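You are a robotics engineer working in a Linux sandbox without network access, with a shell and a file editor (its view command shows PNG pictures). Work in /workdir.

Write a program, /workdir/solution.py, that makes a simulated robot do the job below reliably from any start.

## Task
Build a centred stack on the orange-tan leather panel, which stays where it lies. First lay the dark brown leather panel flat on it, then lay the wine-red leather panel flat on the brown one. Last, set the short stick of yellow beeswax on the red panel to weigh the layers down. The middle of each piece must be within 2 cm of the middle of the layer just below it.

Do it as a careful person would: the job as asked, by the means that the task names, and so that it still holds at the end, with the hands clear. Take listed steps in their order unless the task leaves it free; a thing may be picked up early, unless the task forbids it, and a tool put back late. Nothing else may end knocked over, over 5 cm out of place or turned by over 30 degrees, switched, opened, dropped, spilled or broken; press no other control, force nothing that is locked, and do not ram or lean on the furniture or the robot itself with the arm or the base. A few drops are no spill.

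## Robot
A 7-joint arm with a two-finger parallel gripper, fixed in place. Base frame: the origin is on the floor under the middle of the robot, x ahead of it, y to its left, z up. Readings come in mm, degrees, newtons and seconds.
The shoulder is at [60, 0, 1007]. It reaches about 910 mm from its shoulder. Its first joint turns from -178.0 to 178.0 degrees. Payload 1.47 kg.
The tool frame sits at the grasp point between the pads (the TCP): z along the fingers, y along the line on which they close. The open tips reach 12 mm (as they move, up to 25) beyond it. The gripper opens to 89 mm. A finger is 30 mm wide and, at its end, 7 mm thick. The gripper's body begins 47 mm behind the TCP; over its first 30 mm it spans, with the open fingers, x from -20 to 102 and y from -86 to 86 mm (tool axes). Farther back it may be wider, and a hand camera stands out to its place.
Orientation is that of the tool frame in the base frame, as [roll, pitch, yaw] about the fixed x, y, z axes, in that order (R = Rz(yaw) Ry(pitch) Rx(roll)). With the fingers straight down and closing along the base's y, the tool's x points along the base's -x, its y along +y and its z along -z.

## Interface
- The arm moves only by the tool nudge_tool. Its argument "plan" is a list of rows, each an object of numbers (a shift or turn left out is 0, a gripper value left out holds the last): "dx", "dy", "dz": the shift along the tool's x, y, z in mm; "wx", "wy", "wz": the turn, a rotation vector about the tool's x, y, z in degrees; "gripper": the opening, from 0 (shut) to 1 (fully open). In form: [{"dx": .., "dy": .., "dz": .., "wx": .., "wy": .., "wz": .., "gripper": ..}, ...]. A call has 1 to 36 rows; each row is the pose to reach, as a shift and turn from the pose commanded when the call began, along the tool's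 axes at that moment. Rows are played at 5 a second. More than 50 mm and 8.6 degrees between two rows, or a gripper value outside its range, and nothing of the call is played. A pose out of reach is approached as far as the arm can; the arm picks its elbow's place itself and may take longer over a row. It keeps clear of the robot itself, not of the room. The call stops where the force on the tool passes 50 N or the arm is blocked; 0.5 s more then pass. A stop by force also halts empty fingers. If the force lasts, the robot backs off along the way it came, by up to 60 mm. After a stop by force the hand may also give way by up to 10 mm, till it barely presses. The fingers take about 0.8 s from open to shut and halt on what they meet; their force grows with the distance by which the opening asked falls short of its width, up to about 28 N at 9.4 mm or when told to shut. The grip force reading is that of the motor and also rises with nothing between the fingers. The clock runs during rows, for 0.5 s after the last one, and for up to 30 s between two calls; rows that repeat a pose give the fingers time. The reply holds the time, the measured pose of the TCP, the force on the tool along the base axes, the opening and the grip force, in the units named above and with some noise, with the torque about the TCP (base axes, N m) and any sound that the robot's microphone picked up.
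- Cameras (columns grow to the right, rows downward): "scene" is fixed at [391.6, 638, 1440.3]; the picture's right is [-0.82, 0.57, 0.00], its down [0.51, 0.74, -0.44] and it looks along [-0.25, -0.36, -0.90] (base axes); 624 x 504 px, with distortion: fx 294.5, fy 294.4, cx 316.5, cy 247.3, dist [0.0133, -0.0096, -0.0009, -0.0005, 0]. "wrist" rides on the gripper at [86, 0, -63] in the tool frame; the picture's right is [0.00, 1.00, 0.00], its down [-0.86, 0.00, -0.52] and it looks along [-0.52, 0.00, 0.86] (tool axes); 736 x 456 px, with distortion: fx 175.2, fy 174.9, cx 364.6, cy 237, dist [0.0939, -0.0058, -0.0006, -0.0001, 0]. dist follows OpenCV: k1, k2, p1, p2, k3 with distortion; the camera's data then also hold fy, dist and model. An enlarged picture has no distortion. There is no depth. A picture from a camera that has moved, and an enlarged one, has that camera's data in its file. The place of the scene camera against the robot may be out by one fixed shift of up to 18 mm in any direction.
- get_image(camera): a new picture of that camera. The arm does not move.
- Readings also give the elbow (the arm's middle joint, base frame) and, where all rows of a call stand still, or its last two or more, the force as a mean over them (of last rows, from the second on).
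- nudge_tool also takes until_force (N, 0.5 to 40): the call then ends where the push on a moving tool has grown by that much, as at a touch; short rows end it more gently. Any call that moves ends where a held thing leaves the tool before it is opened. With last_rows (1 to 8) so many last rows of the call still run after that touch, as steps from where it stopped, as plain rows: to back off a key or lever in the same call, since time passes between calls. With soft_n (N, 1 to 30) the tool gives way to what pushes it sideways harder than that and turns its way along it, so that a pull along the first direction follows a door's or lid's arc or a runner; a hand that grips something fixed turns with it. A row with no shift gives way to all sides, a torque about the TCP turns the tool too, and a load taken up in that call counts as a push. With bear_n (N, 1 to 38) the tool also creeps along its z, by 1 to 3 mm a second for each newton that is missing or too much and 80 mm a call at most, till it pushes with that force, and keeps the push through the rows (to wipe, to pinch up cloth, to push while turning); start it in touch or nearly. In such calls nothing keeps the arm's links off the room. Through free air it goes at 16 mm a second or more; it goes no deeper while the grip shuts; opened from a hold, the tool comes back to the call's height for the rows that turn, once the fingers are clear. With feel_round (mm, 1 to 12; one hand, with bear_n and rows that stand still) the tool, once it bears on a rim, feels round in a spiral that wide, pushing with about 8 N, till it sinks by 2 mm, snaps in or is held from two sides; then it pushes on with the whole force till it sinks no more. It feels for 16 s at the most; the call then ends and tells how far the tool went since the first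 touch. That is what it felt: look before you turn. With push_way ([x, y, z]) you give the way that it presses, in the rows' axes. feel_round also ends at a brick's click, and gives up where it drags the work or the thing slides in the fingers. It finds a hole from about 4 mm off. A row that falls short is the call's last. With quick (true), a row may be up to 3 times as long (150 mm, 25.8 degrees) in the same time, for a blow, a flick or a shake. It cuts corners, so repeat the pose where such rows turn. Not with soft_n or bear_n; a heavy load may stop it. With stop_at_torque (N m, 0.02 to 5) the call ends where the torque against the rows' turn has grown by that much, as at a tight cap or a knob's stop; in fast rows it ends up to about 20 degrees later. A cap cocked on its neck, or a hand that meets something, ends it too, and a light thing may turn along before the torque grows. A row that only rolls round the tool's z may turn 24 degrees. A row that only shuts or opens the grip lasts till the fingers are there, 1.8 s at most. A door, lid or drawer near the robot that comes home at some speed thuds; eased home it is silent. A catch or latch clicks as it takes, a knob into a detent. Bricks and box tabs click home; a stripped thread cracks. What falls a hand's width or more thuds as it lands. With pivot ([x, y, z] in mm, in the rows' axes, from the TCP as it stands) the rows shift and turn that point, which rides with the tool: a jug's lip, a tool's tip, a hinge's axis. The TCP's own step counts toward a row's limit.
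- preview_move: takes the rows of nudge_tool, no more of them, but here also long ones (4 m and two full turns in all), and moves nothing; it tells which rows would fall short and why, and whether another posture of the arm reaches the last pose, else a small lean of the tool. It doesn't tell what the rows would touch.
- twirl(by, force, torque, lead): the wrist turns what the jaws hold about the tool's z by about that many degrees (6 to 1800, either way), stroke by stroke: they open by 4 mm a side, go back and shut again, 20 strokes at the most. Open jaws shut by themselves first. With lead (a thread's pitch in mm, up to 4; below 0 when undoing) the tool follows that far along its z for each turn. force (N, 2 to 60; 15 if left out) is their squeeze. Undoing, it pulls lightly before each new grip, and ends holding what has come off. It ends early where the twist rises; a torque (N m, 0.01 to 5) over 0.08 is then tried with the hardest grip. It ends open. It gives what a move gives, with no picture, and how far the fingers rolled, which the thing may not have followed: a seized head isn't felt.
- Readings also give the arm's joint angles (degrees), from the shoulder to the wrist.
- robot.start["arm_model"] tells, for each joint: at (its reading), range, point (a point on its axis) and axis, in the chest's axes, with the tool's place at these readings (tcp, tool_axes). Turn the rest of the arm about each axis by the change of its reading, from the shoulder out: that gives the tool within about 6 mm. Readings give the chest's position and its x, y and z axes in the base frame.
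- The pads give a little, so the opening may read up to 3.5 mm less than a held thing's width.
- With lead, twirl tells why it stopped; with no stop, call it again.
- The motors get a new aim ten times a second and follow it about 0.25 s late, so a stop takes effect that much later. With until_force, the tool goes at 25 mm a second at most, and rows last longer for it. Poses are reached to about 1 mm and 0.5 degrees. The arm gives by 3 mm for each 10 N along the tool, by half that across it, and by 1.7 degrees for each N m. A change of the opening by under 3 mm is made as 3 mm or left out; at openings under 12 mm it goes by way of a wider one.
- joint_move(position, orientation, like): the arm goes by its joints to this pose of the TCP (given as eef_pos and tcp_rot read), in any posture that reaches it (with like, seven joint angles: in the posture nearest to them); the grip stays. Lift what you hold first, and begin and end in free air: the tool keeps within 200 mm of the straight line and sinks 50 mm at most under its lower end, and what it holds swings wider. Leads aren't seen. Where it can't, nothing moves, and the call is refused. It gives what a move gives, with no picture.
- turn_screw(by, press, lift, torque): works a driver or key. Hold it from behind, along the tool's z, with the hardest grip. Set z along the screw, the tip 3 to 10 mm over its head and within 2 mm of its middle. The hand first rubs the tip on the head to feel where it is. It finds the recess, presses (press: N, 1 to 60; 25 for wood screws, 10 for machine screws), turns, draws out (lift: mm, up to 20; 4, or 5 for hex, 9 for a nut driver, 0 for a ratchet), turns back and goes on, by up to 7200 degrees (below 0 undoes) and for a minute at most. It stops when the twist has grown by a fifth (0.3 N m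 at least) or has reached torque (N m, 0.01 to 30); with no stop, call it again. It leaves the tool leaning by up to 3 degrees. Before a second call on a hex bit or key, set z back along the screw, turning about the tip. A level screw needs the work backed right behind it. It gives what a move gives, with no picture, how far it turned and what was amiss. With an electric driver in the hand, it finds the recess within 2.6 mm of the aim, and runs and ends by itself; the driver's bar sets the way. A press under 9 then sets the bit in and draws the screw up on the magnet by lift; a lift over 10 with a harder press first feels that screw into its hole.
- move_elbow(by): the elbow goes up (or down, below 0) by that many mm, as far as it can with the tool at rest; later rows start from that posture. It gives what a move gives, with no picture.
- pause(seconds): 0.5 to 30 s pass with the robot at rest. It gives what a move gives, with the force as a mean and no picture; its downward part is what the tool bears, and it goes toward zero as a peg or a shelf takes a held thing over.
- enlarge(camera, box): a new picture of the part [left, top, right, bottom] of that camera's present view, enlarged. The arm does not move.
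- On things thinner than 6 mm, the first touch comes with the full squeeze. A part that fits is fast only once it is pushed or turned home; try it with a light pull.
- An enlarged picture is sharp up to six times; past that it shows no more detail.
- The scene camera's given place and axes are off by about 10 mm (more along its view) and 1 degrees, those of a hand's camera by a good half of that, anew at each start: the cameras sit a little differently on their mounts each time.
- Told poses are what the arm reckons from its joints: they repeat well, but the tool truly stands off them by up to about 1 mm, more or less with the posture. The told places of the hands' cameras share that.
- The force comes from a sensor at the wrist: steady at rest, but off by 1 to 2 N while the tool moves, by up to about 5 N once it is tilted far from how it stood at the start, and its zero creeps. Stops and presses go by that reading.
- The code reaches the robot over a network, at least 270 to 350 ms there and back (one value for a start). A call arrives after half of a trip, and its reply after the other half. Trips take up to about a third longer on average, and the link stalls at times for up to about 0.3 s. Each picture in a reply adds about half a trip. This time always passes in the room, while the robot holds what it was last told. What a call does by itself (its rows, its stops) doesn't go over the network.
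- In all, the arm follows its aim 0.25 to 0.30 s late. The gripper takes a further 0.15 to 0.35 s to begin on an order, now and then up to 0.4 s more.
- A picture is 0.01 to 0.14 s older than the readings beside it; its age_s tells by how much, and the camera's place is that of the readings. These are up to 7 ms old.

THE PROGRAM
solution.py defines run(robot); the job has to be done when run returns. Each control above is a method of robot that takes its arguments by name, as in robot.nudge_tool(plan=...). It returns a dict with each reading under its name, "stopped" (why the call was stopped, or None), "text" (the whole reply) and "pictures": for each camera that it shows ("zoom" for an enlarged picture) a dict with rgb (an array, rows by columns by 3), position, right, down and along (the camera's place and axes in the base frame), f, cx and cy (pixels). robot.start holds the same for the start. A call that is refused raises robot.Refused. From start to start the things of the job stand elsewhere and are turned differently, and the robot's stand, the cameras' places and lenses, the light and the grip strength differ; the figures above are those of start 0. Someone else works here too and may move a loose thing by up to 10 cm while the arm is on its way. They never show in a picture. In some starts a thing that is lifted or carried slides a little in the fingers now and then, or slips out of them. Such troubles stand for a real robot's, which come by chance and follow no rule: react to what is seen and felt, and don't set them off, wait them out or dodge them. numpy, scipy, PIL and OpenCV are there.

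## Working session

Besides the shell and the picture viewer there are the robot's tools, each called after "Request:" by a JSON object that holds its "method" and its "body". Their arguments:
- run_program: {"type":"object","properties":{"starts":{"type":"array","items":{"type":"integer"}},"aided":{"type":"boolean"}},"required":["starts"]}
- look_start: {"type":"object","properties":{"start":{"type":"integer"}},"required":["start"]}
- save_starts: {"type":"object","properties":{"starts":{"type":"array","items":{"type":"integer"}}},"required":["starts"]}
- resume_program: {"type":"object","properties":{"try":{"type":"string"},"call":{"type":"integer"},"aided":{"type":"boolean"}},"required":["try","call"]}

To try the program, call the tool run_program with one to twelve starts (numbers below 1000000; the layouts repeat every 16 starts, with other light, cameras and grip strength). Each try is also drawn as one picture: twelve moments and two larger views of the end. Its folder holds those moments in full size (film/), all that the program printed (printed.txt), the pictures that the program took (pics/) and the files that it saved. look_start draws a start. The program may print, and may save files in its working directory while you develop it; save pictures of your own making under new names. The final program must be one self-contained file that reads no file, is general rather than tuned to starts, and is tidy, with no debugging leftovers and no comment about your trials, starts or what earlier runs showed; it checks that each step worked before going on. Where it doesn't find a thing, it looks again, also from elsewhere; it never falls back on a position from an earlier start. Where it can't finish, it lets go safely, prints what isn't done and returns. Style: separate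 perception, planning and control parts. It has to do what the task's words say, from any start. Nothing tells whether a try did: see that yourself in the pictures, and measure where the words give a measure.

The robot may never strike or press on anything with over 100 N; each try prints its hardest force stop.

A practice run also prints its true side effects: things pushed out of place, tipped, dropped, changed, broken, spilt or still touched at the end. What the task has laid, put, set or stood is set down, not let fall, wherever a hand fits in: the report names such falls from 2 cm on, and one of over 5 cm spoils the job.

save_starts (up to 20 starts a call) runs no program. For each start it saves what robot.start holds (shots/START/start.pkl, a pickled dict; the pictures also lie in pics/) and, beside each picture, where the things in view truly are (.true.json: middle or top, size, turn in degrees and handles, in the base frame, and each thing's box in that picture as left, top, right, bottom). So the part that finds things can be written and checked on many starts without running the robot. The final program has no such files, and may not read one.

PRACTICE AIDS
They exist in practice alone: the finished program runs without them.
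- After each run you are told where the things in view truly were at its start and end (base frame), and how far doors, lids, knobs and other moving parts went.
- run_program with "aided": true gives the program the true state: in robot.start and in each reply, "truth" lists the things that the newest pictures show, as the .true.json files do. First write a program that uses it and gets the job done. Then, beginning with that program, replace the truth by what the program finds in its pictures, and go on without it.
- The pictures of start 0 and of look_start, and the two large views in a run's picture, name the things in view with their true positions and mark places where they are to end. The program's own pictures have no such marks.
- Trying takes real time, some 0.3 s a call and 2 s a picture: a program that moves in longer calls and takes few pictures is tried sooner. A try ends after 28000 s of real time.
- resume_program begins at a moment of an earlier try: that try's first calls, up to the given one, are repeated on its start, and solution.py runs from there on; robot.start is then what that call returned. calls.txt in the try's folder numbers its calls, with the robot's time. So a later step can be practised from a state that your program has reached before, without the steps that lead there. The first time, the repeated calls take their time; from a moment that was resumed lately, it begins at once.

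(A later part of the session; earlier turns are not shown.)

View /workdir/pics/a.png

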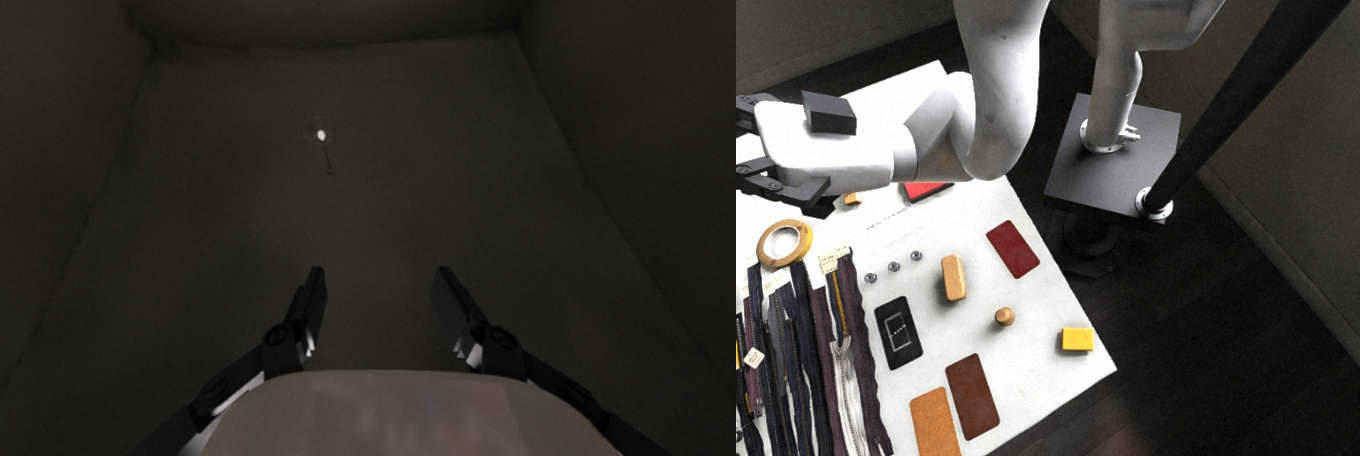

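```bash
cd /workdir; cat > dev/aided.py <<'EOF'
import itertools, pickle
import numpy as np
from scipy.spatial.transform import Rotation
UP=np.array([0,0,1.]); SH=np.array([60,0,1007.])
def wrap(a,period=360.): return (a+period/2)%period-period/2
def heading(d): return np.array([np.cos(np.radians(d)),np.sin(np.radians(d)),0])
def azimuth(p): return np.degrees(np.arctan2(p[1]-SH[1],p[0]-SH[0]))
def attitude(yaw,lean): return Rotation.from_euler('xyz',[180,-lean,yaw],degrees=True).as_matrix()
def reach(w): return -29.6+np.sqrt(55**2-(w/2-8.5)**2)
def tip(R,w):
    return reach(w)*R[:,2]-13*R[:,0]*np.clip(R[2,0]/0.1,-1,1)
def stretch(p,R):
    c=p-246.7*R[:,2]-SH; h=c@R[:,2]
    return np.hypot(np.linalg.norm(c-h*R[:,2])-76,h)
class Arm:
    def __init__(s,robot): s.robot=robot; s.take(robot.start); s.views=[]
    def take(s,r):
        s.r=r; s.p=np.array(r['eef_pos'],float); s.R=Rotation.from_euler('xyz',r['tcp_rot'],degrees=True).as_matrix()
        s.yaw=np.degrees(np.arctan2(s.R[1,0],s.R[0,0])); s.lean=np.degrees(np.arcsin(s.R[2,0])); s.w=r['width']
    def play(s,poses,w=None,**kw):
        rows=[]
        for p,R in poses:
            v=np.r_[s.R.T@(p-s.p),Rotation.from_matrix(s.R.T@R).as_rotvec(degrees=True)]
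            row=dict(zip(('dx','dy','dz','wx','wy','wz'),map(float,v)))
            if w is not None: row['gripper']=float(np.clip(w/89,0,1))
            rows.append(row)
        s.take(s.robot.nudge_tool(plan=rows,**kw))
        return s.r['stopped']
    def move(s,p,yaw=None,lean=None,w=None,step=40,hold=0,**kw):
        yaw=s.yaw if yaw is None else yaw; lean=s.lean if lean is None else lean
        q7=s.r['joint angles'][6]
        t0=-q7+wrap(s.yaw-azimuth(s.p)+q7); t1=wrap(yaw-azimuth(p))
        turn=t1-t0+wrap(azimuth(p)-azimuth(s.p))
        n=int(max(1,np.ceil(np.linalg.norm(p-s.p)/step),np.ceil(np.hypot(turn,lean-s.lean)/7.5)))
        poses=[(s.p+(p-s.p)*k/n,attitude(s.yaw+turn*k/n,s.lean+(lean-s.lean)*k/n)) for k in list(range(1,n+1))+[n]*hold]
        for i in range(0,len(poses),22):
            st=s.play(poses[i:i+22],w,**kw)
            if st: break
        if st and 'until_force' not in kw: print('STOP',st[:150])
        if not st and np.linalg.norm(s.p-p)>3: print('short',s.p-p,stretch(p,attitude(yaw,lean)))
        return st
    def look(s,tag):
        r=s.robot.get_image(camera='wrist')
        s.views.append(dict(tag=tag,pic=r['pictures']['wrist'],p=s.p,R=s.R,w=s.w,truth=r['truth'],t=r['t']))
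        return r['truth']
class World:
    def __init__(s,truth):
        pan=[t for t in truth if 'panel' in t['name']]
        s.t=dict(brown=pan[0],orange=pan[1],red=pan[2],wax=[t for t in truth if 'wax' in t['name']][0])
        s.black=None
    def update(s,truth):
        pan=[t for t in truth if 'panel' in t['name']]
        print('     ',[([int(v) for v in t['centre']],int(t['yaw']),t['tilt']) for t in truth if 'panel' in t['name'] or 'wax' in t['name']])
        from scipy.optimize import linear_sum_assignment
        ks=['brown','orange','red']
        if len(pan)>=3:
            for k,t in zip(ks,pan): s.t[k]=t
        for t in truth:
            if 'wax' in t['name']: s.t['wax']=t
    def pose(s,k):
        t=s.t[k]; return np.array([*t['centre'][:2],760.]),t['yaw']+(0 if k=='wax' else 90)
def plan(k,c,yaw,g,gyaw,zg):
    best=None
    axes=[(0,40),(180,40),(90,60),(270,60)] if k=='wax' else [(0,66),(180,66)]
    for (da,w),s,lean,turn in itertools.product(axes,[0] if k=='wax' else range(-30,31,10),range(0,33,4),[0,180,90,270]):
        y0=yaw+da; y1=gyaw+da+turn
        cost=lean/5+abs(s)/10+(turn%180!=0)*(1 if k=='wax' else 10)+(w==60)
        out=[]
        for cc,y,z in ((c,y0,0),(g,y1,zg)):
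            R=attitude(y,lean); q=cc+s*heading(y)+UP*(z+(5 if k=='wax' else 0)); p=q-tip(R,w)
            tw=abs(wrap(y-azimuth(p))); cost+=(tw/100)**2+100*(tw>140)
            cost+=max(0,max(stretch(p,R),stretch(p+UP*70,R))-636)*10
            out.append(q)
        if best is None or cost<best[0]: best=(cost,w,s,lean,y0,y1,*out)
    return best
def run(robot):
    a=Arm(robot)
    try: job(robot,a)
    finally: pickle.dump(a.views,open('views.pkl','wb'))
def job(robot,a):
    W=World(robot.start['truth'])
    cen=np.mean([W.pose(k)[0] for k in W.t],0); az=azimuth(cen)
    for tw,lean,off in ((75,8,40),(0,8,40),(-75,8,40),(0,35,-170)):
        y=az+tw; p=cen+off*heading(y)+UP*180
        while stretch(p,attitude(y,lean))>630: p=p-5*heading(az)
        a.move(p,y,lean); W.update(a.look('survey')) if tw==-75 else a.look('survey')
    for k,below,zg in (('brown','orange',3),('red','brown',6),('wax','red',9)):
      for attempt in range(3):
        for it in range(3):
            c,yaw=W.pose(k); cost,w,s,lean,y0,y1,q0,q1=plan(k,c,yaw,*W.pose(below),zg)
            R=attitude(y0,lean); o=w+(16 if k=='wax' else 8)
            a.move(q0-tip(R,o)+UP*70,y0,lean,w=o); W.update(a.look('hover '+k))
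            if np.linalg.norm(W.pose(k)[0]-c)<3: break
        print(k,a.r['t'],'plan',round(cost,1),w,s,lean,round(y0),round(y1))
        a.move(q0-tip(R,o)+UP*(22 if k=='wax' else 9),y0,lean,step=25); a.look('low '+k)
        if k=='wax': a.move(q0-tip(R,w),y0,lean,step=4,until_force=3)
        else: a.move(q0-tip(R,o)-UP*4,y0,lean,step=2,until_force=2)
        print('  touch',(a.p+tip(a.R,o)).round(1),q0.round(1))
        a.move(a.p-(0 if k=='wax' else reach(w)-reach(o)-1)*R[:,2],w=w-10,hold=3); print('  closed',a.w,a.r['grip_force'],a.r['wrist_force'])
        a.move(a.p+UP*66,step=20); W.update(a.look('lifted '+k)); print('  w',a.w)
        if a.w<w-5: continue
        R=attitude(y1,lean)
        a.move(q1-tip(R,w)+UP*(66-zg)-40*heading(y1),y1,lean); W.update(a.look('before '+k)); print('  w',a.w)
        if a.w<w-5: continue
        g=W.pose(below)[0]; q1[:2]=(g+s*heading(y1))[:2]
        a.move(q1-tip(R,w)+UP*(66-zg),y1,lean); a.move(q1-tip(R,w)+UP*12,y1,lean,step=20); W.update(a.look('over '+k))
        if a.w<w-5: a.move(a.p+UP*60); continue
        a.move(q1-tip(R,w)-UP*5,y1,lean,step=2,until_force=2); print('  set',(a.p+tip(a.R,w)).round(1),q1.round(1),a.w)
        a.move(a.p,w=w+10,hold=2); a.move(a.p+UP*70); W.update(a.look('after '+k))
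        break
    a.move(a.p+UP*60-40*heading(azimuth(a.p)),w=89); a.look('end')
EOF
cp dev/aided.py solution.py
```

```text
(no output)
```

Request:
{"method": "run_program", "body": {"starts": [4,9,2], "aided": true}}

```text
start 4: the program crashed; ended at 3 s after 2 calls; force stops 0; side effects: none; picture: runs/006_start4/film.png
truly, at the start (base frame, mm): stiff leather panel middle [207.0, 770.0, 761.0], turned -139.0 degrees; stiff leather panel middle [307.0, 669.0, 761.0], turned 75.0 degrees; stiff leather panel middle [254.0, 530.0, 761.0], turned -130.0 degrees; beeswax block middle [105.0, 587.0, 770.0], turned -177.0 degrees; felt dauber middle [204.0, 412.0, 787.0], turned -135.0 degrees; nail brush middle [296.0, 320.0, 777.0], turned -45.0 degrees
truly, at the end (base frame, mm): stiff leather panel middle [207.0, 770.0, 761.0], turned -139.0 degrees; stiff leather panel middle [307.0, 669.0, 761.0], turned 75.0 degrees; stiff leather panel middle [254.0, 530.0, 761.0], turned -130.0 degrees; beeswax block middle [105.0, 587.0, 770.0], turned -177.0 degrees; zip pull middle [341.0, 803.0, 765.0], turned to -0.0 degrees (shut 0.0, open 165.0); zip tape middle [330.0, 813.0, 762.0], turned to 0.0 degrees (shut 0.0, open 100.0); zip slider middle [333.0, 811.0, 762.0], slid to -0.0 (shut 0.0, open 312.0); zip tape middle [371.0, 768.0, 761.0], turned to 0.0 degrees (shut 0.0, open 100.0); zip tape middle [408.0, 721.0, 762.0], turned to -0.0 degrees (shut 0.0, open 100.0); felt dauber middle [204.0, 412.0, 787.0], turned -135.0 degrees; zip tape middle [337.0, 852.0, 764.0], turned to 0.0 degrees (shut 0.0, open 100.0); zip tape middle [384.0, 803.0, 763.0], turned to -0.0 degrees (shut 0.0, open 100.0); fine metal zip middle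 [428.0, 758.0, 764.0], turned -135.0 degrees; two-way coil zip middle [443.0, 674.0, 764.0], turned -135.0 degrees; zip tape middle [397.0, 820.0, 762.0], turned to 0.0 degrees (shut 0.0, open 100.0); zip tape middle [357.0, 866.0, 763.0], turned to -0.0 degrees (shut 0.0, open 100.0)
truly, parts that move: zip tape turns from 0 (shut) to 100 (open) degrees: 0 at the start, 0 to 0 on the way, 0 at the end; zip tape turns from 0 (shut) to 100 (open) degrees: 0 at the start, 0 to 0 on the way, 0 at the end; zip tape turns from 0 (shut) to 100 (open) degrees: -0 at the start, -0 to -0 on the way, -0 at the end; zip tape turns from 0 (shut) to 100 (open) degrees: 0 at the start, 0 to 0 on the way, 0 at the end; zip tape turns from 0 (shut) to 100 (open) degrees: -0 at the start, -0 to -0 on the way, -0 at the end; zip tape turns from 0 (shut) to 100 (open) degrees: 0 at the start, 0 to 0 on the way, 0 at the end; zip tape turns from 0 (shut) to 100 (open) degrees: -0 at the start, -0 to -0 on the way, -0 at the end; zip tape turns from 0 (shut) to 100 (open) degrees: -0 at the start, -0 to -0 on the way, -0 at the end
Traceback (most recent call last):
  File "solution.py", line 78, in run
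    try: job(robot,a)
         ~~~^^^^^^^^^
  File "solution.py", line 86, in job
    a.move(p,y,lean); W.update(a.look('survey')) if tw==-75 else a.look('survey')
                                                                 ~~~~~~^^^^^^^^^^
  File "solution.py", line 44, in look
    s.views.append(dict(tag=tag,pic=r['pictures']['wrist'],p=s.p,R=s.R,w=s.w,truth=r['truth'],t=r['t']))
                                                                                                ~^^^^^
KeyError: 't'

start 9: the program crashed; ended at 3 s after 2 calls; force stops 0; side effects: none; picture: runs/006_start9/film.png
truly, at the start (base frame, mm): stiff leather panel middle [-16.0, 610.0, 761.0], turned -139.0 degrees; stiff leather panel middle [425.0, 576.0, 761.0], turned -133.0 degrees; stiff leather panel middle [230.0, 675.0, 761.0], turned -130.0 degrees; beeswax block middle [118.0, 753.0, 770.0], turned 169.0 degrees; felt dauber middle [139.0, 476.0, 787.0], turned -135.0 degrees; nail brush middle [231.0, 384.0, 777.0], turned -45.0 degrees; stiff leather panel middle [337.0, 561.0, 761.0], turned -137.0 degrees; empty bobbin middle [369.0, 409.0, 766.0], turned -55.0 degrees
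truly, at the end (base frame, mm): stiff leather panel middle [-16.0, 610.0, 761.0], turned -139.0 degrees; stiff leather panel middle [425.0, 576.0, 761.0], turned -133.0 degrees; stiff leather panel middle [230.0, 675.0, 761.0], turned -130.0 degrees; beeswax block middle [118.0, 753.0, 770.0], turned 169.0 degrees; felt dauber middle [139.0, 476.0, 787.0], turned -135.0 degrees; stiff leather panel middle [337.0, 561.0, 761.0], turned -137.0 degrees; zip pull middle [306.0, 838.0, 765.0], turned to -0.0 degrees (shut 0.0, open 165.0); zip tape middle [336.0, 803.0, 761.0], turned to 0.0 degrees (shut 0.0, open 100.0); zip slider middle [298.0, 846.0, 762.0], slid to -0.0 (shut 0.0, open 312.0); zip tape middle [295.0, 848.0, 762.0], turned to 0.0 degrees (shut 0.0, open 100.0); zip tape middle [373.0, 757.0, 762.0], turned to -0.0 degrees (shut 0.0, open 100.0); zip tape middle [349.0, 838.0, 763.0], turned to -0.0 degrees (shut 0.0, open 100.0); two-way coil zip middle [408.0, 709.0, 764.0], turned -135.0 degrees; zip tape middle [302.0, 887.0, 764.0], turned to 0.0 degrees (shut 0.0, open 100.0); fine metal zip middle [393.0, 793.0, 764.0], turned -135.0 degrees; zip tape middle [362.0, 856.0, 762.0], turned to 0.0 degrees (shut 0.0, open 100.0)
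truly, parts that move: zip tape turns from 0 (shut) to 100 (open) degrees: 0 at the start, 0 to 0 on the way, 0 at the end; zip tape turns from 0 (shut) to 100 (open) degrees: 0 at the start, 0 to 0 on the way, 0 at the end; zip tape turns from 0 (shut) to 100 (open) degrees: -0 at the start, -0 to -0 on the way, -0 at the end; zip tape turns from 0 (shut) to 100 (open) degrees: -0 at the start, -0 to -0 on the way, -0 at the end; zip tape turns from 0 (shut) to 100 (open) degrees: 0 at the start, 0 to 0 on the way, 0 at the end; zip tape turns from 0 (shut) to 100 (open) degrees: 0 at the start, 0 to 0 on the way, 0 at the end; zip tape turns from 0 (shut) to 100 (open) degrees: -0.1 at the start, -0.1 to -0.1 on the way, -0.1 at the end; zip tape turns from 0 (shut) to 100 (open) degrees: -0 at the start, -0 to -0 on the way, -0 at the end
Traceback (most recent call last):
  File "solution.py", line 78, in run
    try: job(robot,a)
         ~~~^^^^^^^^^
  File "solution.py", line 86, in job
    a.move(p,y,lean); W.update(a.look('survey')) if tw==-75 else a.look('survey')
                                                                 ~~~~~~^^^^^^^^^^
  File "solution.py", line 44, in look
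    s.views.append(dict(tag=tag,pic=r['pictures']['wrist'],p=s.p,R=s.R,w=s.w,truth=r['truth'],t=r['t']))
                                                                                                ~^^^^^
KeyError: 't'

start 2: the program crashed; ended at 3 s after 2 calls; force stops 0; side effects: none; picture: runs/006_start2/film.png
truly, at the start (base frame, mm): stiff leather panel middle [186.0, 500.0, 761.0], turned -139.0 degrees; stiff leather panel middle [158.0, 747.0, 761.0], turned 117.0 degrees; stiff leather panel middle [432.0, 510.0, 761.0], turned -130.0 degrees; beeswax block middle [39.0, 556.0, 770.0], turned -118.0 degrees; felt dauber middle [124.0, 421.0, 787.0], turned -135.0 degrees; nail brush middle [216.0, 329.0, 777.0], turned -45.0 degrees; stiff leather panel middle [322.0, 506.0, 761.0], turned -137.0 degrees; empty bobbin middle [353.0, 354.0, 766.0], turned -55.0 degrees; empty bobbin middle [389.0, 389.0, 766.0], turned -95.0 degrees; empty bobbin middle [424.0, 424.0, 766.0], turned -135.0 degrees; two-way coil zip middle [373.0, 674.0, 764.0], turned -135.0 degrees; zip tape middle [337.0, 721.0, 762.0], turned to -0.0 degrees (shut 0.0, open 100.0); zip tape middle [411.0, 628.0, 762.0], turned to 0.0 degrees (shut 0.0, open 100.0); zip tape middle [300.0, 768.0, 761.0], turned to 0.0 degrees (shut 0.0, open 100.0)
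truly, at the end (base frame, mm): stiff leather panel middle [186.0, 500.0, 761.0], turned -139.0 degrees; stiff leather panel middle [158.0, 747.0, 761.0], turned 117.0 degrees; stiff leather panel middle [432.0, 510.0, 761.0], turned -130.0 degrees; beeswax block middle [39.0, 556.0, 770.0], turned -118.0 degrees; felt dauber middle [124.0, 421.0, 787.0], turned -135.0 degrees; stiff leather panel middle [322.0, 506.0, 761.0], turned -137.0 degrees; zip tape middle [337.0, 721.0, 762.0], turned to -0.0 degrees (shut 0.0, open 100.0); zip tape middle [300.0, 768.0, 761.0], turned to 0.0 degrees (shut 0.0, open 100.0); two-way coil zip middle [373.0, 674.0, 764.0], turned -135.0 degrees; zip pull middle [270.0, 803.0, 765.0], turned to -0.0 degrees (shut 0.0, open 165.0); zip slider middle [262.0, 811.0, 762.0], slid to -0.0 (shut 0.0, open 312.0); zip tape middle [260.0, 813.0, 762.0], turned to 0.0 degrees (shut 0.0, open 100.0); fine metal zip middle [358.0, 758.0, 764.0], turned -135.0 degrees; zip tape middle [411.0, 628.0, 762.0], turned to 0.0 degrees (shut 0.0, open 100.0); zip tape middle [393.0, 708.0, 765.0], turned to -0.1 degrees (shut 0.0, open 100.0); zip pull middle [395.0, 709.0, 768.0], turned to -0.0 degrees (shut 0.0, open 165.0)
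truly, parts that move: zip tape turns from 0 (shut) to 100 (open) degrees: -0 at the start, -0 to -0 on the way, -0 at the end; zip tape turns from 0 (shut) to 100 (open) degrees: 0 at the start, 0 to 0 on the way, 0 at the end; zip tape turns from 0 (shut) to 100 (open) degrees: 0 at the start, 0 to 0 on the way, 0 at the end; zip pull turns from 0 (shut) to 165 (open) degrees: -0 at the start, -0 to -0 on the way, -0 at the end; zip tape turns from 0 (shut) to 100 (open) degrees: 0 at the start, 0 to 0 on the way, 0 at the end; zip tape turns from 0 (shut) to 100 (open) degrees: -0.1 at the start, -0.1 to -0.1 on the way, -0.1 at the end; zip tape turns from 0 (shut) to 100 (open) degrees: -0 at the start, -0 to -0 on the way, -0 at the end; zip tape turns from 0 (shut) to 100 (open) degrees: 0 at the start, 0 to 0 on the way, 0 at the end
Traceback (most recent call last):
  File "solution.py", line 78, in run
    try: job(robot,a)
         ~~~^^^^^^^^^
  File "solution.py", line 86, in job
    a.move(p,y,lean); W.update(a.look('survey')) if tw==-75 else a.look('survey')
                                                                 ~~~~~~^^^^^^^^^^
  File "solution.py", line 44, in look
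    s.views.append(dict(tag=tag,pic=r['pictures']['wrist'],p=s.p,R=s.R,w=s.w,truth=r['truth'],t=r['t']))
                                                                                                ~^^^^^
KeyError: 't'
```

```bash
cd /workdir; sed -i "s/truth=r\['truth'\],t=r\['t'\]/truth=r['truth'],t=s.r['t']/" dev/aided.py; cat >> dev/aided.py <<'EOF'
import sys
_run=run
def run(robot):
    so=sys.stdout; sys.stdout=open('log.txt','w')
    try: _run(robot)
    finally: sys.stdout.close(); sys.stdout=so
EOF
cp dev/aided.py solution.py
```

```text
(no output)
```

Request:
{"method": "run_program", "body": {"starts": [4,9,2,7,15,13], "aided": true}}

```text
start 4: the program ran to its end; ended at 92 s after 61 calls; force stops 0; side effects: none; picture: runs/007_start4/film.png
truly, at the start (base frame, mm): stiff leather panel middle [207.0, 770.0, 761.0], turned -139.0 degrees; stiff leather panel middle [307.0, 669.0, 761.0], turned 75.0 degrees; stiff leather panel middle [254.0, 530.0, 761.0], turned -130.0 degrees; beeswax block middle [105.0, 587.0, 770.0], turned -177.0 degrees; felt dauber middle [204.0, 412.0, 787.0], turned -135.0 degrees; nail brush middle [296.0, 320.0, 777.0], turned -45.0 degrees
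truly, at the end (base frame, mm): stiff leather panel middle [307.0, 668.0, 764.0], turned 166.0 degrees; stiff leather panel middle [307.0, 669.0, 761.0], turned 75.0 degrees; stiff leather panel middle [307.0, 667.0, 767.0], turned 166.0 degrees; beeswax block middle [307.0, 666.0, 779.0], turned -104.0 degrees; zip tape middle [408.0, 721.0, 762.0], turned to -0.0 degrees (shut 0.0, open 100.0); zip tape middle [371.0, 768.0, 761.0], turned to 0.0 degrees (shut 0.0, open 100.0); two-way coil zip middle [443.0, 674.0, 764.0], turned -135.0 degrees; zip pull middle [341.0, 803.0, 765.0], turned to -0.0 degrees (shut 0.0, open 165.0); fine metal zip middle [428.0, 758.0, 764.0], turned -135.0 degrees; stiff leather panel middle [402.0, 496.0, 761.0], turned -137.0 degrees; zip slider middle [333.0, 811.0, 762.0], slid to -0.0 (shut 0.0, open 312.0); zip tape middle [330.0, 813.0, 762.0], turned to 0.0 degrees (shut 0.0, open 100.0); zip pull middle [466.0, 709.0, 768.0], turned to -0.0 degrees (shut 0.0, open 165.0); zip tape middle [464.0, 708.0, 765.0], turned to -0.1 degrees (shut 0.0, open 100.0); zip pull middle [476.0, 675.0, 765.0], turned to -0.0 degrees (shut 0.0, open 165.0); zip slider middle [470.0, 704.0, 765.0], slid to 0.0 (shut 0.0, open 176.0)
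truly, parts that move: zip tape turns from 0 (shut) to 100 (open) degrees: 0 at the start, 0 to 0 on the way, 0 at the end; zip tape turns from 0 (shut) to 100 (open) degrees: 0 at the start, 0 to 0 on the way, 0 at the end; zip tape turns from 0 (shut) to 100 (open) degrees: -0 at the start, -0 to -0 on the way, -0 at the end; zip tape turns from 0 (shut) to 100 (open) degrees: 0 at the start, 0 to 0 on the way, 0 at the end; zip tape turns from 0 (shut) to 100 (open) degrees: -0 at the start, -0 to -0 on the way, -0 at the end; zip tape turns from 0 (shut) to 100 (open) degrees: 0 at the start, 0 to 0 on the way, 0 at the end; zip tape turns from 0 (shut) to 100 (open) degrees: -0 at the start, -0 to -0 on the way, -0 at the end; zip tape turns from 0 (shut) to 100 (open) degrees: -0 at the start, -0 to -0 on the way, -0 at the end

start 9: the program ran to its end; ended at 89 s after 61 calls; force stops 0; side effects: none; picture: runs/007_start9/film.png
truly, at the start (base frame, mm): stiff leather panel middle [-16.0, 610.0, 761.0], turned -139.0 degrees; stiff leather panel middle [425.0, 576.0, 761.0], turned -133.0 degrees; stiff leather panel middle [230.0, 675.0, 761.0], turned -130.0 degrees; beeswax block middle [118.0, 753.0, 770.0], turned 169.0 degrees; felt dauber middle [139.0, 476.0, 787.0], turned -135.0 degrees; nail brush middle [231.0, 384.0, 777.0], turned -45.0 degrees; stiff leather panel middle [337.0, 561.0, 761.0], turned -137.0 degrees; empty bobbin middle [369.0, 409.0, 766.0], turned -55.0 degrees
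truly, at the end (base frame, mm): stiff leather panel middle [425.0, 576.0, 764.0], turned -133.0 degrees; stiff leather panel middle [425.0, 576.0, 761.0], turned -133.0 degrees; stiff leather panel middle [425.0, 577.0, 767.0], turned -133.0 degrees; beeswax block middle [425.0, 577.0, 779.0], turned 137.0 degrees; empty bobbin middle [440.0, 479.0, 766.0], turned -135.0 degrees; stiff leather panel middle [337.0, 561.0, 761.0], turned -137.0 degrees; empty bobbin middle [404.0, 444.0, 766.0], turned -95.0 degrees; zip tape middle [485.0, 619.0, 762.0], turned to -0.0 degrees (shut 0.0, open 100.0); zip tape middle [526.0, 570.0, 763.0], turned to -0.0 degrees (shut 0.0, open 100.0); zip tape middle [447.0, 664.0, 762.0], turned to 0.0 degrees (shut 0.0, open 100.0); lower zip slider middle [528.0, 569.0, 762.0], slid to -0.0 (shut 0.0, open 344.0); lower zip pull middle [533.0, 563.0, 765.0], turned to -0.0 degrees (shut 0.0, open 165.0); gold-toothed zip middle [491.0, 658.0, 762.0], turned -135.0 degrees; empty bobbin middle [369.0, 409.0, 766.0], turned -55.0 degrees; zip tape middle [537.0, 608.0, 762.0], turned to 0.0 degrees (shut 0.0, open 100.0); zip tape middle [452.0, 701.0, 761.0], turned to 0.0 degrees (shut 0.0, open 100.0)
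truly, parts that move: zip tape turns from 0 (shut) to 100 (open) degrees: 0 at the start, 0 to 0 on the way, 0 at the end; zip tape turns from 0 (shut) to 100 (open) degrees: 0 at the start, 0 to 0 on the way, 0 at the end; zip tape turns from 0 (shut) to 100 (open) degrees: -0 at the start, -0 to -0 on the way, -0 at the end; zip tape turns from 0 (shut) to 100 (open) degrees: -0 at the start, -0 to -0 on the way, -0 at the end; zip tape turns from 0 (shut) to 100 (open) degrees: 0 at the start, 0 to 0 on the way, 0 at the end; zip tape turns from 0 (shut) to 100 (open) degrees: 0 at the start, 0 to 0 on the way, 0 at the end; zip tape turns from 0 (shut) to 100 (open) degrees: -0.1 at the start, -0.1 to -0.1 on the way, -0.1 at the end; zip tape turns from 0 (shut) to 100 (open) degrees: -0 at the start, -0 to -0 on the way, -0 at the end

start 2: the program crashed; ended at 31 s after 23 calls; force stops 0; side effects: panel brown is still touched; picture: runs/007_start2/film.png
truly, at the start (base frame, mm): stiff leather panel middle [186.0, 500.0, 761.0], turned -139.0 degrees; stiff leather panel middle [158.0, 747.0, 761.0], turned 117.0 degrees; stiff leather panel middle [432.0, 510.0, 761.0], turned -130.0 degrees; beeswax block middle [39.0, 556.0, 770.0], turned -118.0 degrees; felt dauber middle [124.0, 421.0, 787.0], turned -135.0 degrees; nail brush middle [216.0, 329.0, 777.0], turned -45.0 degrees; stiff leather panel middle [322.0, 506.0, 761.0], turned -137.0 degrees; empty bobbin middle [353.0, 354.0, 766.0], turned -55.0 degrees; empty bobbin middle [389.0, 389.0, 766.0], turned -95.0 degrees; empty bobbin middle [424.0, 424.0, 766.0], turned -135.0 degrees; two-way coil zip middle [373.0, 674.0, 764.0], turned -135.0 degrees; zip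 tape middle [337.0, 721.0, 762.0], turned to -0.0 degrees (shut 0.0, open 100.0); zip tape middle [411.0, 628.0, 762.0], turned to 0.0 degrees (shut 0.0, open 100.0); zip tape middle [300.0, 768.0, 761.0], turned to 0.0 degrees (shut 0.0, open 100.0)
truly, at the end (base frame, mm): stiff leather panel middle [187.0, 515.0, 826.0], turned -148.0 degrees; stiff leather panel middle [158.0, 747.0, 761.0], turned 117.0 degrees; stiff leather panel middle [432.0, 510.0, 761.0], turned -130.0 degrees; beeswax block middle [39.0, 556.0, 770.0], turned -118.0 degrees; felt dauber middle [124.0, 421.0, 787.0], turned -135.0 degrees; stiff leather panel middle [322.0, 506.0, 761.0], turned -137.0 degrees; nail brush middle [216.0, 329.0, 777.0], turned -45.0 degrees; empty bobbin middle [353.0, 354.0, 766.0], turned -55.0 degrees; empty bobbin middle [389.0, 389.0, 766.0], turned -95.0 degrees; two-way coil zip middle [373.0, 674.0, 764.0], turned -135.0 degrees; zip tape middle [411.0, 628.0, 762.0], turned to 0.0 degrees (shut 0.0, open 100.0); zip tape middle [337.0, 721.0, 762.0], turned to -0.0 degrees (shut 0.0, open 100.0); empty bobbin middle [424.0, 424.0, 766.0], turned -135.0 degrees; zip pull middle [405.0, 675.0, 765.0], turned to -0.0 degrees (shut 0.0, open 165.0); zip slider middle [410.0, 669.0, 762.0], slid to 0.0 (shut 0.0, open 103.0); zip tape middle [449.0, 584.0, 762.0], turned to -0.0 degrees (shut 0.0, open 100.0)
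truly, parts that move: zip tape turns from 0 (shut) to 100 (open) degrees: -0 at the start, -0 to -0 on the way, -0 at the end; zip tape turns from 0 (shut) to 100 (open) degrees: 0 at the start, 0 to 0 on the way, 0 at the end; zip tape turns from 0 (shut) to 100 (open) degrees: 0 at the start, 0 to 0 on the way, 0 at the end; zip pull turns from 0 (shut) to 165 (open) degrees: -0 at the start, -0 to -0 on the way, -0 at the end; zip tape turns from 0 (shut) to 100 (open) degrees: 0 at the start, 0 to 0 on the way, 0 at the end; zip tape turns from 0 (shut) to 100 (open) degrees: -0.1 at the start, -0.1 to -0.1 on the way, -0.1 at the end; zip tape turns from 0 (shut) to 100 (open) degrees: -0 at the start, -0 to -0 on the way, -0 at the end; zip tape turns from 0 (shut) to 100 (open) degrees: 0 at the start, 0 to 0 on the way, 0 at the end
Traceback (most recent call last):
  File "solution.py", line 116, in run
    try: _run(robot)
         ~~~~^^^^^^^
  File "solution.py", line 78, in run
    try: job(robot,a)
         ~~~^^^^^^^^^
  File "solution.py", line 108, in job
    a.move(q1-tip(R,w)-UP*5,y1,lean,step=2,until_force=2); print('  set',(a.p+tip(a.R,w)).round(1),q1.round(1),a.w)
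    ~~~~~~^^^^^^^^^^^^^^^^^^^^^^^^^^^^^^^^^^^^^^^^^^^^^^^
  File "solution.py", line 37, in move
    st=s.play(poses[i:i+22],w,**kw)
  File "solution.py", line 27, in play
    s.take(s.robot.nudge_tool(plan=rows,**kw))
           ~~~~~~~~~~~~~~~~~~^^^^^^^^^^^^^^^^
Refused: row 1 steps farther than a row can; nothing moved

start 7: the program ran to its end; ended at 108 s after 69 calls; force stops 0; side effects: none; picture: runs/007_start7/film.png
truly, at the start (base frame, mm): stiff leather panel middle [252.0, 617.0, 761.0], turned -139.0 degrees; stiff leather panel middle [314.0, 680.0, 761.0], turned 39.0 degrees; stiff leather panel middle [293.0, 421.0, 761.0], turned -130.0 degrees; beeswax block middle [88.0, 604.0, 770.0], turned 22.0 degrees; felt dauber middle [171.0, 444.0, 787.0], turned -135.0 degrees; nail brush middle [263.0, 352.0, 777.0], turned -45.0 degrees
truly, at the end (base frame, mm): stiff leather panel middle [314.0, 680.0, 761.0], turned 39.0 degrees; stiff leather panel middle [314.0, 679.0, 767.0], turned -141.0 degrees; beeswax block middle [314.0, 679.0, 779.0], turned -51.0 degrees; zip tape middle [408.0, 721.0, 762.0], turned to -0.0 degrees (shut 0.0, open 100.0); stiff leather panel middle [369.0, 529.0, 761.0], turned -137.0 degrees; zip tape middle [371.0, 768.0, 761.0], turned to 0.0 degrees (shut 0.0, open 100.0); two-way coil zip middle [443.0, 674.0, 764.0], turned -135.0 degrees; zip pull middle [341.0, 803.0, 765.0], turned to -0.0 degrees (shut 0.0, open 165.0); fine metal zip middle [428.0, 758.0, 764.0], turned -135.0 degrees; zip pull middle [466.0, 709.0, 768.0], turned to -0.0 degrees (shut 0.0, open 165.0); zip tape middle [464.0, 708.0, 765.0], turned to -0.1 degrees (shut 0.0, open 100.0); zip slider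 middle [333.0, 811.0, 762.0], slid to -0.0 (shut 0.0, open 312.0); zip pull middle [476.0, 675.0, 765.0], turned to -0.0 degrees (shut 0.0, open 165.0); zip tape middle [330.0, 813.0, 762.0], turned to 0.0 degrees (shut 0.0, open 100.0); zip slider middle [470.0, 704.0, 765.0], slid to 0.0 (shut 0.0, open 176.0); zip tape middle [384.0, 803.0, 763.0], turned to -0.0 degrees (shut 0.0, open 100.0)
truly, parts that move: zip tape turns from 0 (shut) to 100 (open) degrees: 0 at the start, 0 to 0 on the way, 0 at the end; zip tape turns from 0 (shut) to 100 (open) degrees: -0 at the start, -0 to -0 on the way, -0 at the end; zip pull turns from 0 (shut) to 165 (open) degrees: -0 at the start, -0 to -0 on the way, -0 at the end; zip slider slides from 0 (shut) to 312 (open) mm: -0 at the start, -0 to -0 on the way, -0 at the end; zip tape turns from 0 (shut) to 100 (open) degrees: 0 at the start, 0 to 0 on the way, 0 at the end; zip tape turns from 0 (shut) to 100 (open) degrees: -0 at the start, -0 to -0 on the way, -0 at the end; zip tape turns from 0 (shut) to 100 (open) degrees: -0.1 at the start, -0.1 to -0.1 on the way, -0.1 at the end; zip pull turns from 0 (shut) to 165 (open) degrees: -0 at the start, -0 to -0 on the way, -0 at the end

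start 15: the program ran to its end; ended at 93 s after 61 calls; force stops 0; side effects: none; picture: runs/007_start15/film.png
truly, at the start (base frame, mm): stiff leather panel middle [165.0, 664.0, 761.0], turned -139.0 degrees; stiff leather panel middle [206.0, 735.0, 761.0], turned -142.0 degrees; stiff leather panel middle [184.0, 379.0, 761.0], turned -130.0 degrees; beeswax block middle [3.0, 518.0, 770.0], turned 15.0 degrees; nail brush middle [241.0, 425.0, 777.0], turned -45.0 degrees; empty bobbin middle [379.0, 450.0, 766.0], turned -55.0 degrees; ink pad middle [460.0, 248.0, 768.0], turned -135.0 degrees; job card middle [471.0, 402.0, 761.0], turned -131.0 degrees; empty bobbin middle [414.0, 485.0, 766.0], turned -95.0 degrees; empty bobbin middle [450.0, 520.0, 766.0], turned -135.0 degrees; rubber stamp middle [591.0, 351.0, 799.0], turned -55.0 degrees; zip tape middle [526.0, 499.0, 763.0], turned to -0.0 degrees (shut 0.0, open 100.0); zip tape middle [485.0, 548.0, 762.0], turned to -0.0 degrees (shut 0.0, open 100.0); felt dauber middle [149.0, 517.0, 787.0], turned -135.0 degrees; stiff leather panel middle [347.0, 602.0, 761.0], turned -137.0 degrees; zip tape middle [447.0, 593.0, 762.0], turned to 0.0 degrees (shut 0.0, open 100.0)
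truly, at the end (base frame, mm): stiff leather panel middle [207.0, 736.0, 764.0], turned -142.0 degrees; stiff leather panel middle [207.0, 736.0, 761.0], turned -141.0 degrees; stiff leather panel middle [207.0, 735.0, 767.0], turned -142.0 degrees; beeswax block middle [207.0, 735.0, 779.0], turned -52.0 degrees; zip pull middle [306.0, 768.0, 765.0], turned to -0.0 degrees (shut 0.0, open 165.0); zip tape middle [295.0, 778.0, 762.0], turned to 0.0 degrees (shut 0.0, open 100.0); zip slider middle [298.0, 776.0, 762.0], slid to -0.0 (shut 0.0, open 312.0); zip tape middle [336.0, 733.0, 761.0], turned to 0.0 degrees (shut 0.0, open 100.0); zip tape middle [302.0, 817.0, 764.0], turned to 0.0 degrees (shut 0.0, open 100.0); zip tape middle [349.0, 767.0, 763.0], turned to -0.0 degrees (shut 0.0, open 100.0); zip tape middle [373.0, 686.0, 762.0], turned to -0.0 degrees (shut 0.0, open 100.0); stiff leather panel middle [347.0, 602.0, 761.0], turned -137.0 degrees; felt dauber middle [149.0, 517.0, 787.0], turned -135.0 degrees; zip tape middle [322.0, 831.0, 763.0], turned to -0.0 degrees (shut 0.0, open 100.0); zip slider middle [311.0, 839.0, 762.0], slid to -0.0 (shut 0.0, open 364.0); zip pull middle [304.0, 848.0, 765.0], turned to -0.0 degrees (shut 0.0, open 165.0)
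truly, parts that move: zip tape turns from 0 (shut) to 100 (open) degrees: -0 at the start, -0 to -0 on the way, -0 at the end; zip tape turns from 0 (shut) to 100 (open) degrees: -0 at the start, -0 to -0 on the way, -0 at the end; zip tape turns from 0 (shut) to 100 (open) degrees: 0 at the start, 0 to 0 on the way, 0 at the end; zip pull turns from 0 (shut) to 165 (open) degrees: -0 at the start, -0 to -0 on the way, -0 at the end; zip tape turns from 0 (shut) to 100 (open) degrees: 0 at the start, 0 to 0 on the way, 0 at the end; zip slider slides from 0 (shut) to 312 (open) mm: -0 at the start, -0 to -0 on the way, -0 at the end; zip tape turns from 0 (shut) to 100 (open) degrees: 0 at the start, 0 to 0 on the way, 0 at the end; zip tape turns from 0 (shut) to 100 (open) degrees: -0 at the start, -0 to -0 on the way, -0 at the end

start 13: the program ran to its end; ended at 104 s after 71 calls; force stops 0; side effects: none; picture: runs/007_start13/film.png
truly, at the start (base frame, mm): stiff leather panel middle [435.0, 440.0, 761.0], turned 176.0 degrees; stiff leather panel middle [602.0, 412.0, 761.0], turned 90.0 degrees; stiff leather panel middle [430.0, 300.0, 761.0], turned -175.0 degrees; beeswax block middle [335.0, 470.0, 770.0], turned -100.0 degrees; felt dauber middle [335.0, 360.0, 787.0], turned 180.0 degrees; nail brush middle [335.0, 230.0, 777.0], turned -90.0 degrees; stiff leather panel middle [535.0, 280.0, 761.0], turned 178.0 degrees; empty bobbin middle [450.0, 150.0, 766.0], turned -100.0 degrees; empty bobbin middle [500.0, 150.0, 766.0], turned -140.0 degrees; empty bobbin middle [550.0, 150.0, 766.0], turned 180.0 degrees; job card middle [482.0, 51.0, 761.0], turned -176.0 degrees; zip tape middle [699.0, 271.0, 762.0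], turned to -0.0 degrees (shut 0.0, open 100.0); zip tape middle [706.0, 330.0, 761.0], turned to 0.0 degrees (shut 0.0, open 100.0); two-way coil zip middle [690.0, 213.0, 764.0], turned 180.0 degrees; zip tape middle [709.0, 391.0, 762.0], turned to 0.0 degrees (shut 0.0, open 100.0); zip tape middle [685.0, 153.0, 762.0], turned to 0.0 degrees (shut 0.0, open 100.0)
truly, at the end (base frame, mm): stiff leather panel middle [602.0, 412.0, 764.0], turned 90.0 degrees; stiff leather panel middle [602.0, 412.0, 761.0], turned 90.0 degrees; stiff leather panel middle [602.0, 412.0, 767.0], turned 90.0 degrees; beeswax block middle [602.0, 411.0, 779.0], turned -180.0 degrees; stiff leather panel middle [535.0, 280.0, 761.0], turned 178.0 degrees; zip pull middle [709.0, 376.0, 765.0], turned to -0.0 degrees (shut 0.0, open 165.0); zip slider middle [709.0, 388.0, 762.0], slid to -0.0 (shut 0.0, open 312.0); zip tape middle [709.0, 391.0, 762.0], turned to 0.0 degrees (shut 0.0, open 100.0); zip tape middle [706.0, 330.0, 761.0], turned to 0.0 degrees (shut 0.0, open 100.0); zip tape middle [741.0, 414.0, 764.0], turned to 0.0 degrees (shut 0.0, open 100.0); zip tape middle [739.0, 346.0, 763.0], turned to -0.0 degrees (shut 0.0, open 100.0); zip tape middle [699.0, 271.0, 762.0], turned to -0.0 degrees (shut 0.0, open 100.0); zip tape middle [761.0, 349.0, 762.0], turned to 0.0 degrees (shut 0.0, open 100.0); zip tape middle [765.0, 409.0, 763.0], turned to -0.0 degrees (shut 0.0, open 100.0); fine metal zip middle [739.0, 282.0, 764.0], turned -180.0 degrees; zip tape middle [757.0, 287.0, 762.0], turned to -0.0 degrees (shut 0.0, open 100.0)
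truly, parts that move: zip tape turns from 0 (shut) to 100 (open) degrees: -0 at the start, -0 to -0 on the way, -0 at the end; zip tape turns from 0 (shut) to 100 (open) degrees: 0 at the start, 0 to 0 on the way, 0 at the end; zip tape turns from 0 (shut) to 100 (open) degrees: 0 at the start, 0 to 0 on the way, 0 at the end; zip tape turns from 0 (shut) to 100 (open) degrees: 0 at the start, 0 to 0 on the way, 0 at the end; zip tape turns from 0 (shut) to 100 (open) degrees: 0 at the start, 0 to 0 on the way, 0 at the end; zip tape turns from 0 (shut) to 100 (open) degrees: -0 at the start, -0 to -0 on the way, -0 at the end; zip tape turns from 0 (shut) to 100 (open) degrees: -0 at the start, -0 to -0 on the way, -0 at the end; zip pull turns from 0 (shut) to 165 (open) degrees: -0 at the start, -0 to -0 on the way, -0 at the end
```

```bash
cd /workdir/runs; for s in 2 7 13; do echo == $s; cut -c1-200 007_start$s/log.txt | head -32; done; grep -E "STOP|short|plan" 007_start{4,9,15}/log.txt
```

```text
== 2
      [([186, 500, 761], -139, 0), ([158, 747, 761], 117, 0), ([432, 510, 761], -130, 0), ([39, 556, 770], -118, 0), ([322, 506, 761], -137, 0)]
      [([186, 500, 761], -139, 0), ([158, 747, 761], 117, 0), ([432, 510, 761], -130, 0), ([39, 556, 770], -118, 0), ([322, 506, 761], -137, 0)]
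brown 16.9 plan 5.4 66 0 24 131 387
  touch [186.3 499.2 761.1] [186. 500. 760.]
  closed 66.1 25.0 [0.0, 0.2, 3.4]
      [([186, 499, 827], -139, 0), ([158, 747, 761], 117, 0), ([432, 510, 761], -130, 0), ([39, 556, 770], -118, 0), ([322, 506, 761], -137, 0)]
  w 66.1
short [  56.07685512 -214.70507343    0.36879162] 613.0668510599002
      [([184, 512, 826], -145, 0), ([158, 747, 761], 117, 0), ([432, 510, 761], -130, 0), ([39, 556, 770], -118, 0), ([322, 506, 761], -137, 0)]
  w 66.1
short [  21.23659415 -232.36469342    0.26879162] 631.004209424055
short [  21.83659415 -231.56469342   51.36879162] 628.7374354932404
      [([185, 514, 827], -146, 1), ([158, 747, 761], 117, 0), ([432, 510, 761], -130, 0), ([39, 556, 770], -118, 0), ([322, 506, 761], -137, 0)]
== 7
      [([252, 617, 761], -139, 0), ([314, 680, 761], 39, 0), ([293, 421, 761], -130, 0), ([88, 604, 770], 22, 0), ([369, 529, 761], -137, 0)]
      [([252, 617, 761], -139, 0), ([314, 680, 761], 39, 0), ([293, 421, 761], -130, 0), ([88, 604, 770], 22, 0), ([369, 529, 761], -137, 0)]
brown 20.4 plan 3.1 66 0 12 131 489
  touch [252.3 617.3 760.2] [252. 617. 760.]
  closed 66.0 20.3 [0.5, -0.3, 2.4]
      [([252, 617, 826], -139, 0), ([314, 680, 761], 39, 0), ([293, 421, 761], -130, 0), ([88, 604, 770], 22, 0), ([369, 529, 761], -137, 0)]
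  w 66.0
      [([339, 649, 828], -141, 0), ([314, 680, 761], 39, 0), ([293, 421, 761], -130, 0), ([88, 604, 770], 22, 0), ([369, 529, 761], -137, 0)]
  w 66.0
      [([314, 679, 776], -141, 0), ([314, 680, 761], 39, 0), ([293, 421, 761], -130, 0), ([88, 604, 770], 22, 0)]
  set [314.7 680.8 763.4] [314. 680. 763.] 66.0
      [([314, 679, 764], -141, 0), ([314, 680, 761], 39, 0), ([293, 421, 761], -130, 0), ([88, 604, 770], 22, 0)]
      [([314, 679, 764], -141, 0), ([314, 680, 761], 39, 0), ([293, 421, 761], -130, 0), ([88, 604, 770], 22, 0), ([369, 529, 761], -137, 0)]
red 47.0 plan 3.4 66 0 12 140 129
  touch [292.6 421.3 760.6] [293. 421. 760.]
  closed 66.0 20.9 [-0.1, -0.1, 2.5]
      [([314, 679, 764], -141, 0), ([314, 680, 761], 39, 0), ([292, 421, 827], -130, 0), ([88, 604, 770], 22, 0), ([369, 529, 761], -137, 0)]
  w 66.0
      [([314, 679, 764], -141, 0), ([314, 680, 761], 39, 0), ([338, 649, 827], -140, 0), ([88, 604, 770], 22, 0), ([369, 529, 761], -137, 0)]
  w 66.0
      [([314, 679, 764], -141, 0), ([314, 680, 761], 39, 0), ([315, 678, 779], -141, 0), ([88, 604, 770], 22, 0)]
  set [314.3 679.3 765.9] [314. 679. 766.] 66.0
      [([314, 679, 764], -141, 0), ([314, 680, 761], 39, 0), ([314, 679, 767], -141, 0), ([88, 604, 770], 22, 0)]
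      [([314, 679, 764], -141, 0), ([314, 680, 761], 39, 0), ([314, 679, 767], -141, 0), ([88, 604, 770], 22, 0), ([369, 529, 761], -137, 0)]
wax 72.0 plan 2.7 60 0 8 112 39
  touch [ 88.2 603.6 769.3] [ 88. 604. 765.]
  closed 50.0 0.0 [0.0, 0.0, -0.4]
      [([314, 679, 764], -141, 0), ([314, 680, 761], 39, 0), ([314, 679, 767], -141, 0), ([115, 561, 770], 23, 0), ([369, 529, 761], -137, 0)]
  w 50.0
      [([314, 679, 764], -141, 0), ([314, 680, 761], 39, 0), ([314, 679, 767], -141, 0), ([115, 561, 770], 23, 0), ([369, 529, 761], -137, 0)]
wax 83.1 plan 2.8 60 0 8 113 39
  touch [115.  559.8 768.8] [115. 561. 765.]
== 13
      [([435, 440, 761], 176, 0), ([602, 412, 761], 90, 0), ([430, 300, 761], -175, 0), ([335, 470, 770], -100, 0), ([535, 280, 761], 178, 0)]
      [([435, 440, 761], 176, 0), ([602, 412, 761], 90, 0), ([430, 300, 761], -175, 0), ([335, 470, 770], -100, 0), ([535, 280, 761], 178, 0)]
brown 16.6 plan 0.3 66 0 0 446 360
  touch [434.7 440.8 760.3] [435. 440. 760.]
  closed 66.0 24.8 [0.0, -0.4, 2.6]
      [([435, 440, 826], 176, 0), ([602, 412, 761], 90, 0), ([430, 300, 761], -175, 0), ([335, 470, 770], -100, 0), ([535, 280, 761], 178, 0)]
  w 66.0
      [([562, 412, 827], 90, 0), ([602, 412, 761], 90, 0), ([430, 300, 761], -175, 0), ([335, 470, 770], -100, 0), ([535, 280, 761], 178, 0)]
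  w 66.0
      [([602, 413, 776], 90, 0), ([602, 412, 761], 90, 0), ([430, 300, 761], -175, 0), ([335, 470, 770], -100, 0), ([535, 280, 761], 178, 0)]
  set [601.9 411.9 763.2] [602. 412. 763.] 66.0
      [([602, 412, 764], 90, 0), ([602, 412, 761], 90, 0), ([430, 300, 761], -175, 0), ([335, 470, 770], -100, 0), ([535, 280, 761], 178, 0)]
      [([602, 412, 764], 90, 0), ([602, 412, 761], 90, 0), ([430, 300, 761], -175, 0), ([335, 470, 770], -100, 0), ([535, 280, 761], 178, 0)]
red 42.1 plan 0.5 66 0 0 95 360
  touch [430.2 300.3 760.4] [430. 300. 760.]
  closed 66.0 24.5 [-0.3, -0.7, 2.1]
      [([602, 412, 764], 90, 0), ([602, 412, 761], 90, 0), ([430, 299, 826], -175, 0), ([335, 470, 770], -100, 0), ([535, 280, 761], 178, 0)]
  w 66.0
      [([602, 412, 764], 90, 0), ([602, 412, 761], 90, 0), ([561, 413, 827], 90, 0), ([335, 470, 770], -100, 0), ([535, 280, 761], 178, 0)]
  w 66.0
      [([602, 412, 764], 90, 0), ([602, 412, 761], 90, 0), ([602, 411, 779], 90, 0), ([335, 470, 770], -100, 0), ([535, 280, 761], 178, 0)]
  set [601.3 412.2 765.9] [602. 412. 766.] 66.0
      [([602, 412, 764], 90, 0), ([602, 412, 761], 90, 0), ([602, 412, 767], 90, 0), ([335, 470, 770], -100, 0), ([535, 280, 761], 178, 0)]
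      [([602, 412, 764], 90, 0), ([602, 412, 761], 90, 0), ([602, 412, 767], 90, 0), ([335, 470, 770], -100, 0), ([535, 280, 761], 178, 0)]
wax 67.9 plan 0.2 40 0 0 80 360
  touch [334.8 468.9 767.5] [335. 470. 765.]
  closed 40.0 25.0 [-0.5, -0.2, 0.0]
      [([602, 412, 764], 90, 0), ([602, 412, 761], 90, 0), ([602, 412, 767], 90, 0), ([335, 470, 836], -100, 0), ([535, 280, 761], 178, 0)]
  w 40.0
STOP stopped in row 10: the held thing left the tool; the commanded pose is now the measured one
      [([602, 412, 764], 90, 0), ([602, 412, 761], 90, 0), ([602, 412, 767], 90, 0), ([478, 430, 770], -151, 0), ([535, 280, 761], 178, 0)]
  w 30.0
007_start4/log.txt:brown 19.4 plan 17.7 66 -10 32 131 435
007_start4/log.txt:red 43.1 plan 1.3 66 0 4 140 436
007_start4/log.txt:wax 68.0 plan 1.5 40 0 4 3 436
007_start9/log.txt:brown 15.8 plan 0.7 66 0 0 131 137
007_start9/log.txt:red 40.5 plan 1.0 66 0 0 140 137
007_start9/log.txt:wax 64.3 plan 4.2 60 0 16 439 407
007_start15/log.txt:brown 18.8 plan 4.5 66 0 20 131 128
007_start15/log.txt:red 43.5 plan 4.7 66 0 20 140 128
007_start15/log.txt:wax 69.0 plan 4.4 60 0 16 105 38
```

```bash
cd /workdir; cat runs/007_start2/calls.txt | tail -9; python3 - <<'EOF'
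import pickle
for v in pickle.load(open('runs/007_start7/views.pkl','rb')):
    if 'wax' in v['tag']: print(v['tag'],v['t'],v['p'],[t['centre'] for t in v['truth'] if 'wax' in t['name']])
EOF
python3 - <<'EOF'
s=open('/workdir/dev/aided.py').read()
s=s[:s.index('class World')]+'''
def run(robot):
    a=Arm(robot); print(a.r['text'])
    p=a.p+[-56,230,0]; 
    v=np.r_[a.R.T@(p-a.p),Rotation.from_matrix(a.R.T@attitude(27,24)).as_rotvec(degrees=True)]
    class P:
        def nudge_tool(s,plan,**k):
            r=robot.preview_move(plan=plan); print(r.keys(), r['text']); return robot.nudge_tool(plan=plan,**k)
    a.robot=P(); a.move(p,27,24); print(a.r['text'])
'''
open('/workdir/solution.py','w').write(s)
EOF
```

```text
14 23.0 s nudge_tool
15 24.6 s nudge_tool
16 24.9 s get_image
17 26.2 s nudge_tool
18 26.4 s get_image
19 27.7 s nudge_tool
20 28.8 s nudge_tool
21 29.1 s get_image
22 30.5 s nudge_tool
hover wax 72.0 [ 83.4 613.  854. ] [[88.0, 604.0, 770.0]]
low wax 74.8 [ 84.1 614.3 805.2] [[115.0, 561.0, 770.0]]
lifted wax 80.8 [ 84.  613.  853.2] [[115.0, 561.0, 770.0]]
hover wax 83.1 [110.9 571.  853.8] [[115.0, 561.0, 770.0]]
low wax 85.0 [111.4 570.7 805.6] [[115.0, 561.0, 770.0]]
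lifted wax 91.1 [110.9 570.3 854. ] [[115.0, 561.0, 837.0]]
before wax 94.7 [291.  659.4 852.7] [[283.0, 653.0, 835.0]]
over wax 98.0 [321.6 685.5 808.4] [[314.0, 679.0, 791.0]]
after wax 104.8 [321.7 684.5 865.6] [[314.0, 679.0, 779.0]]
```

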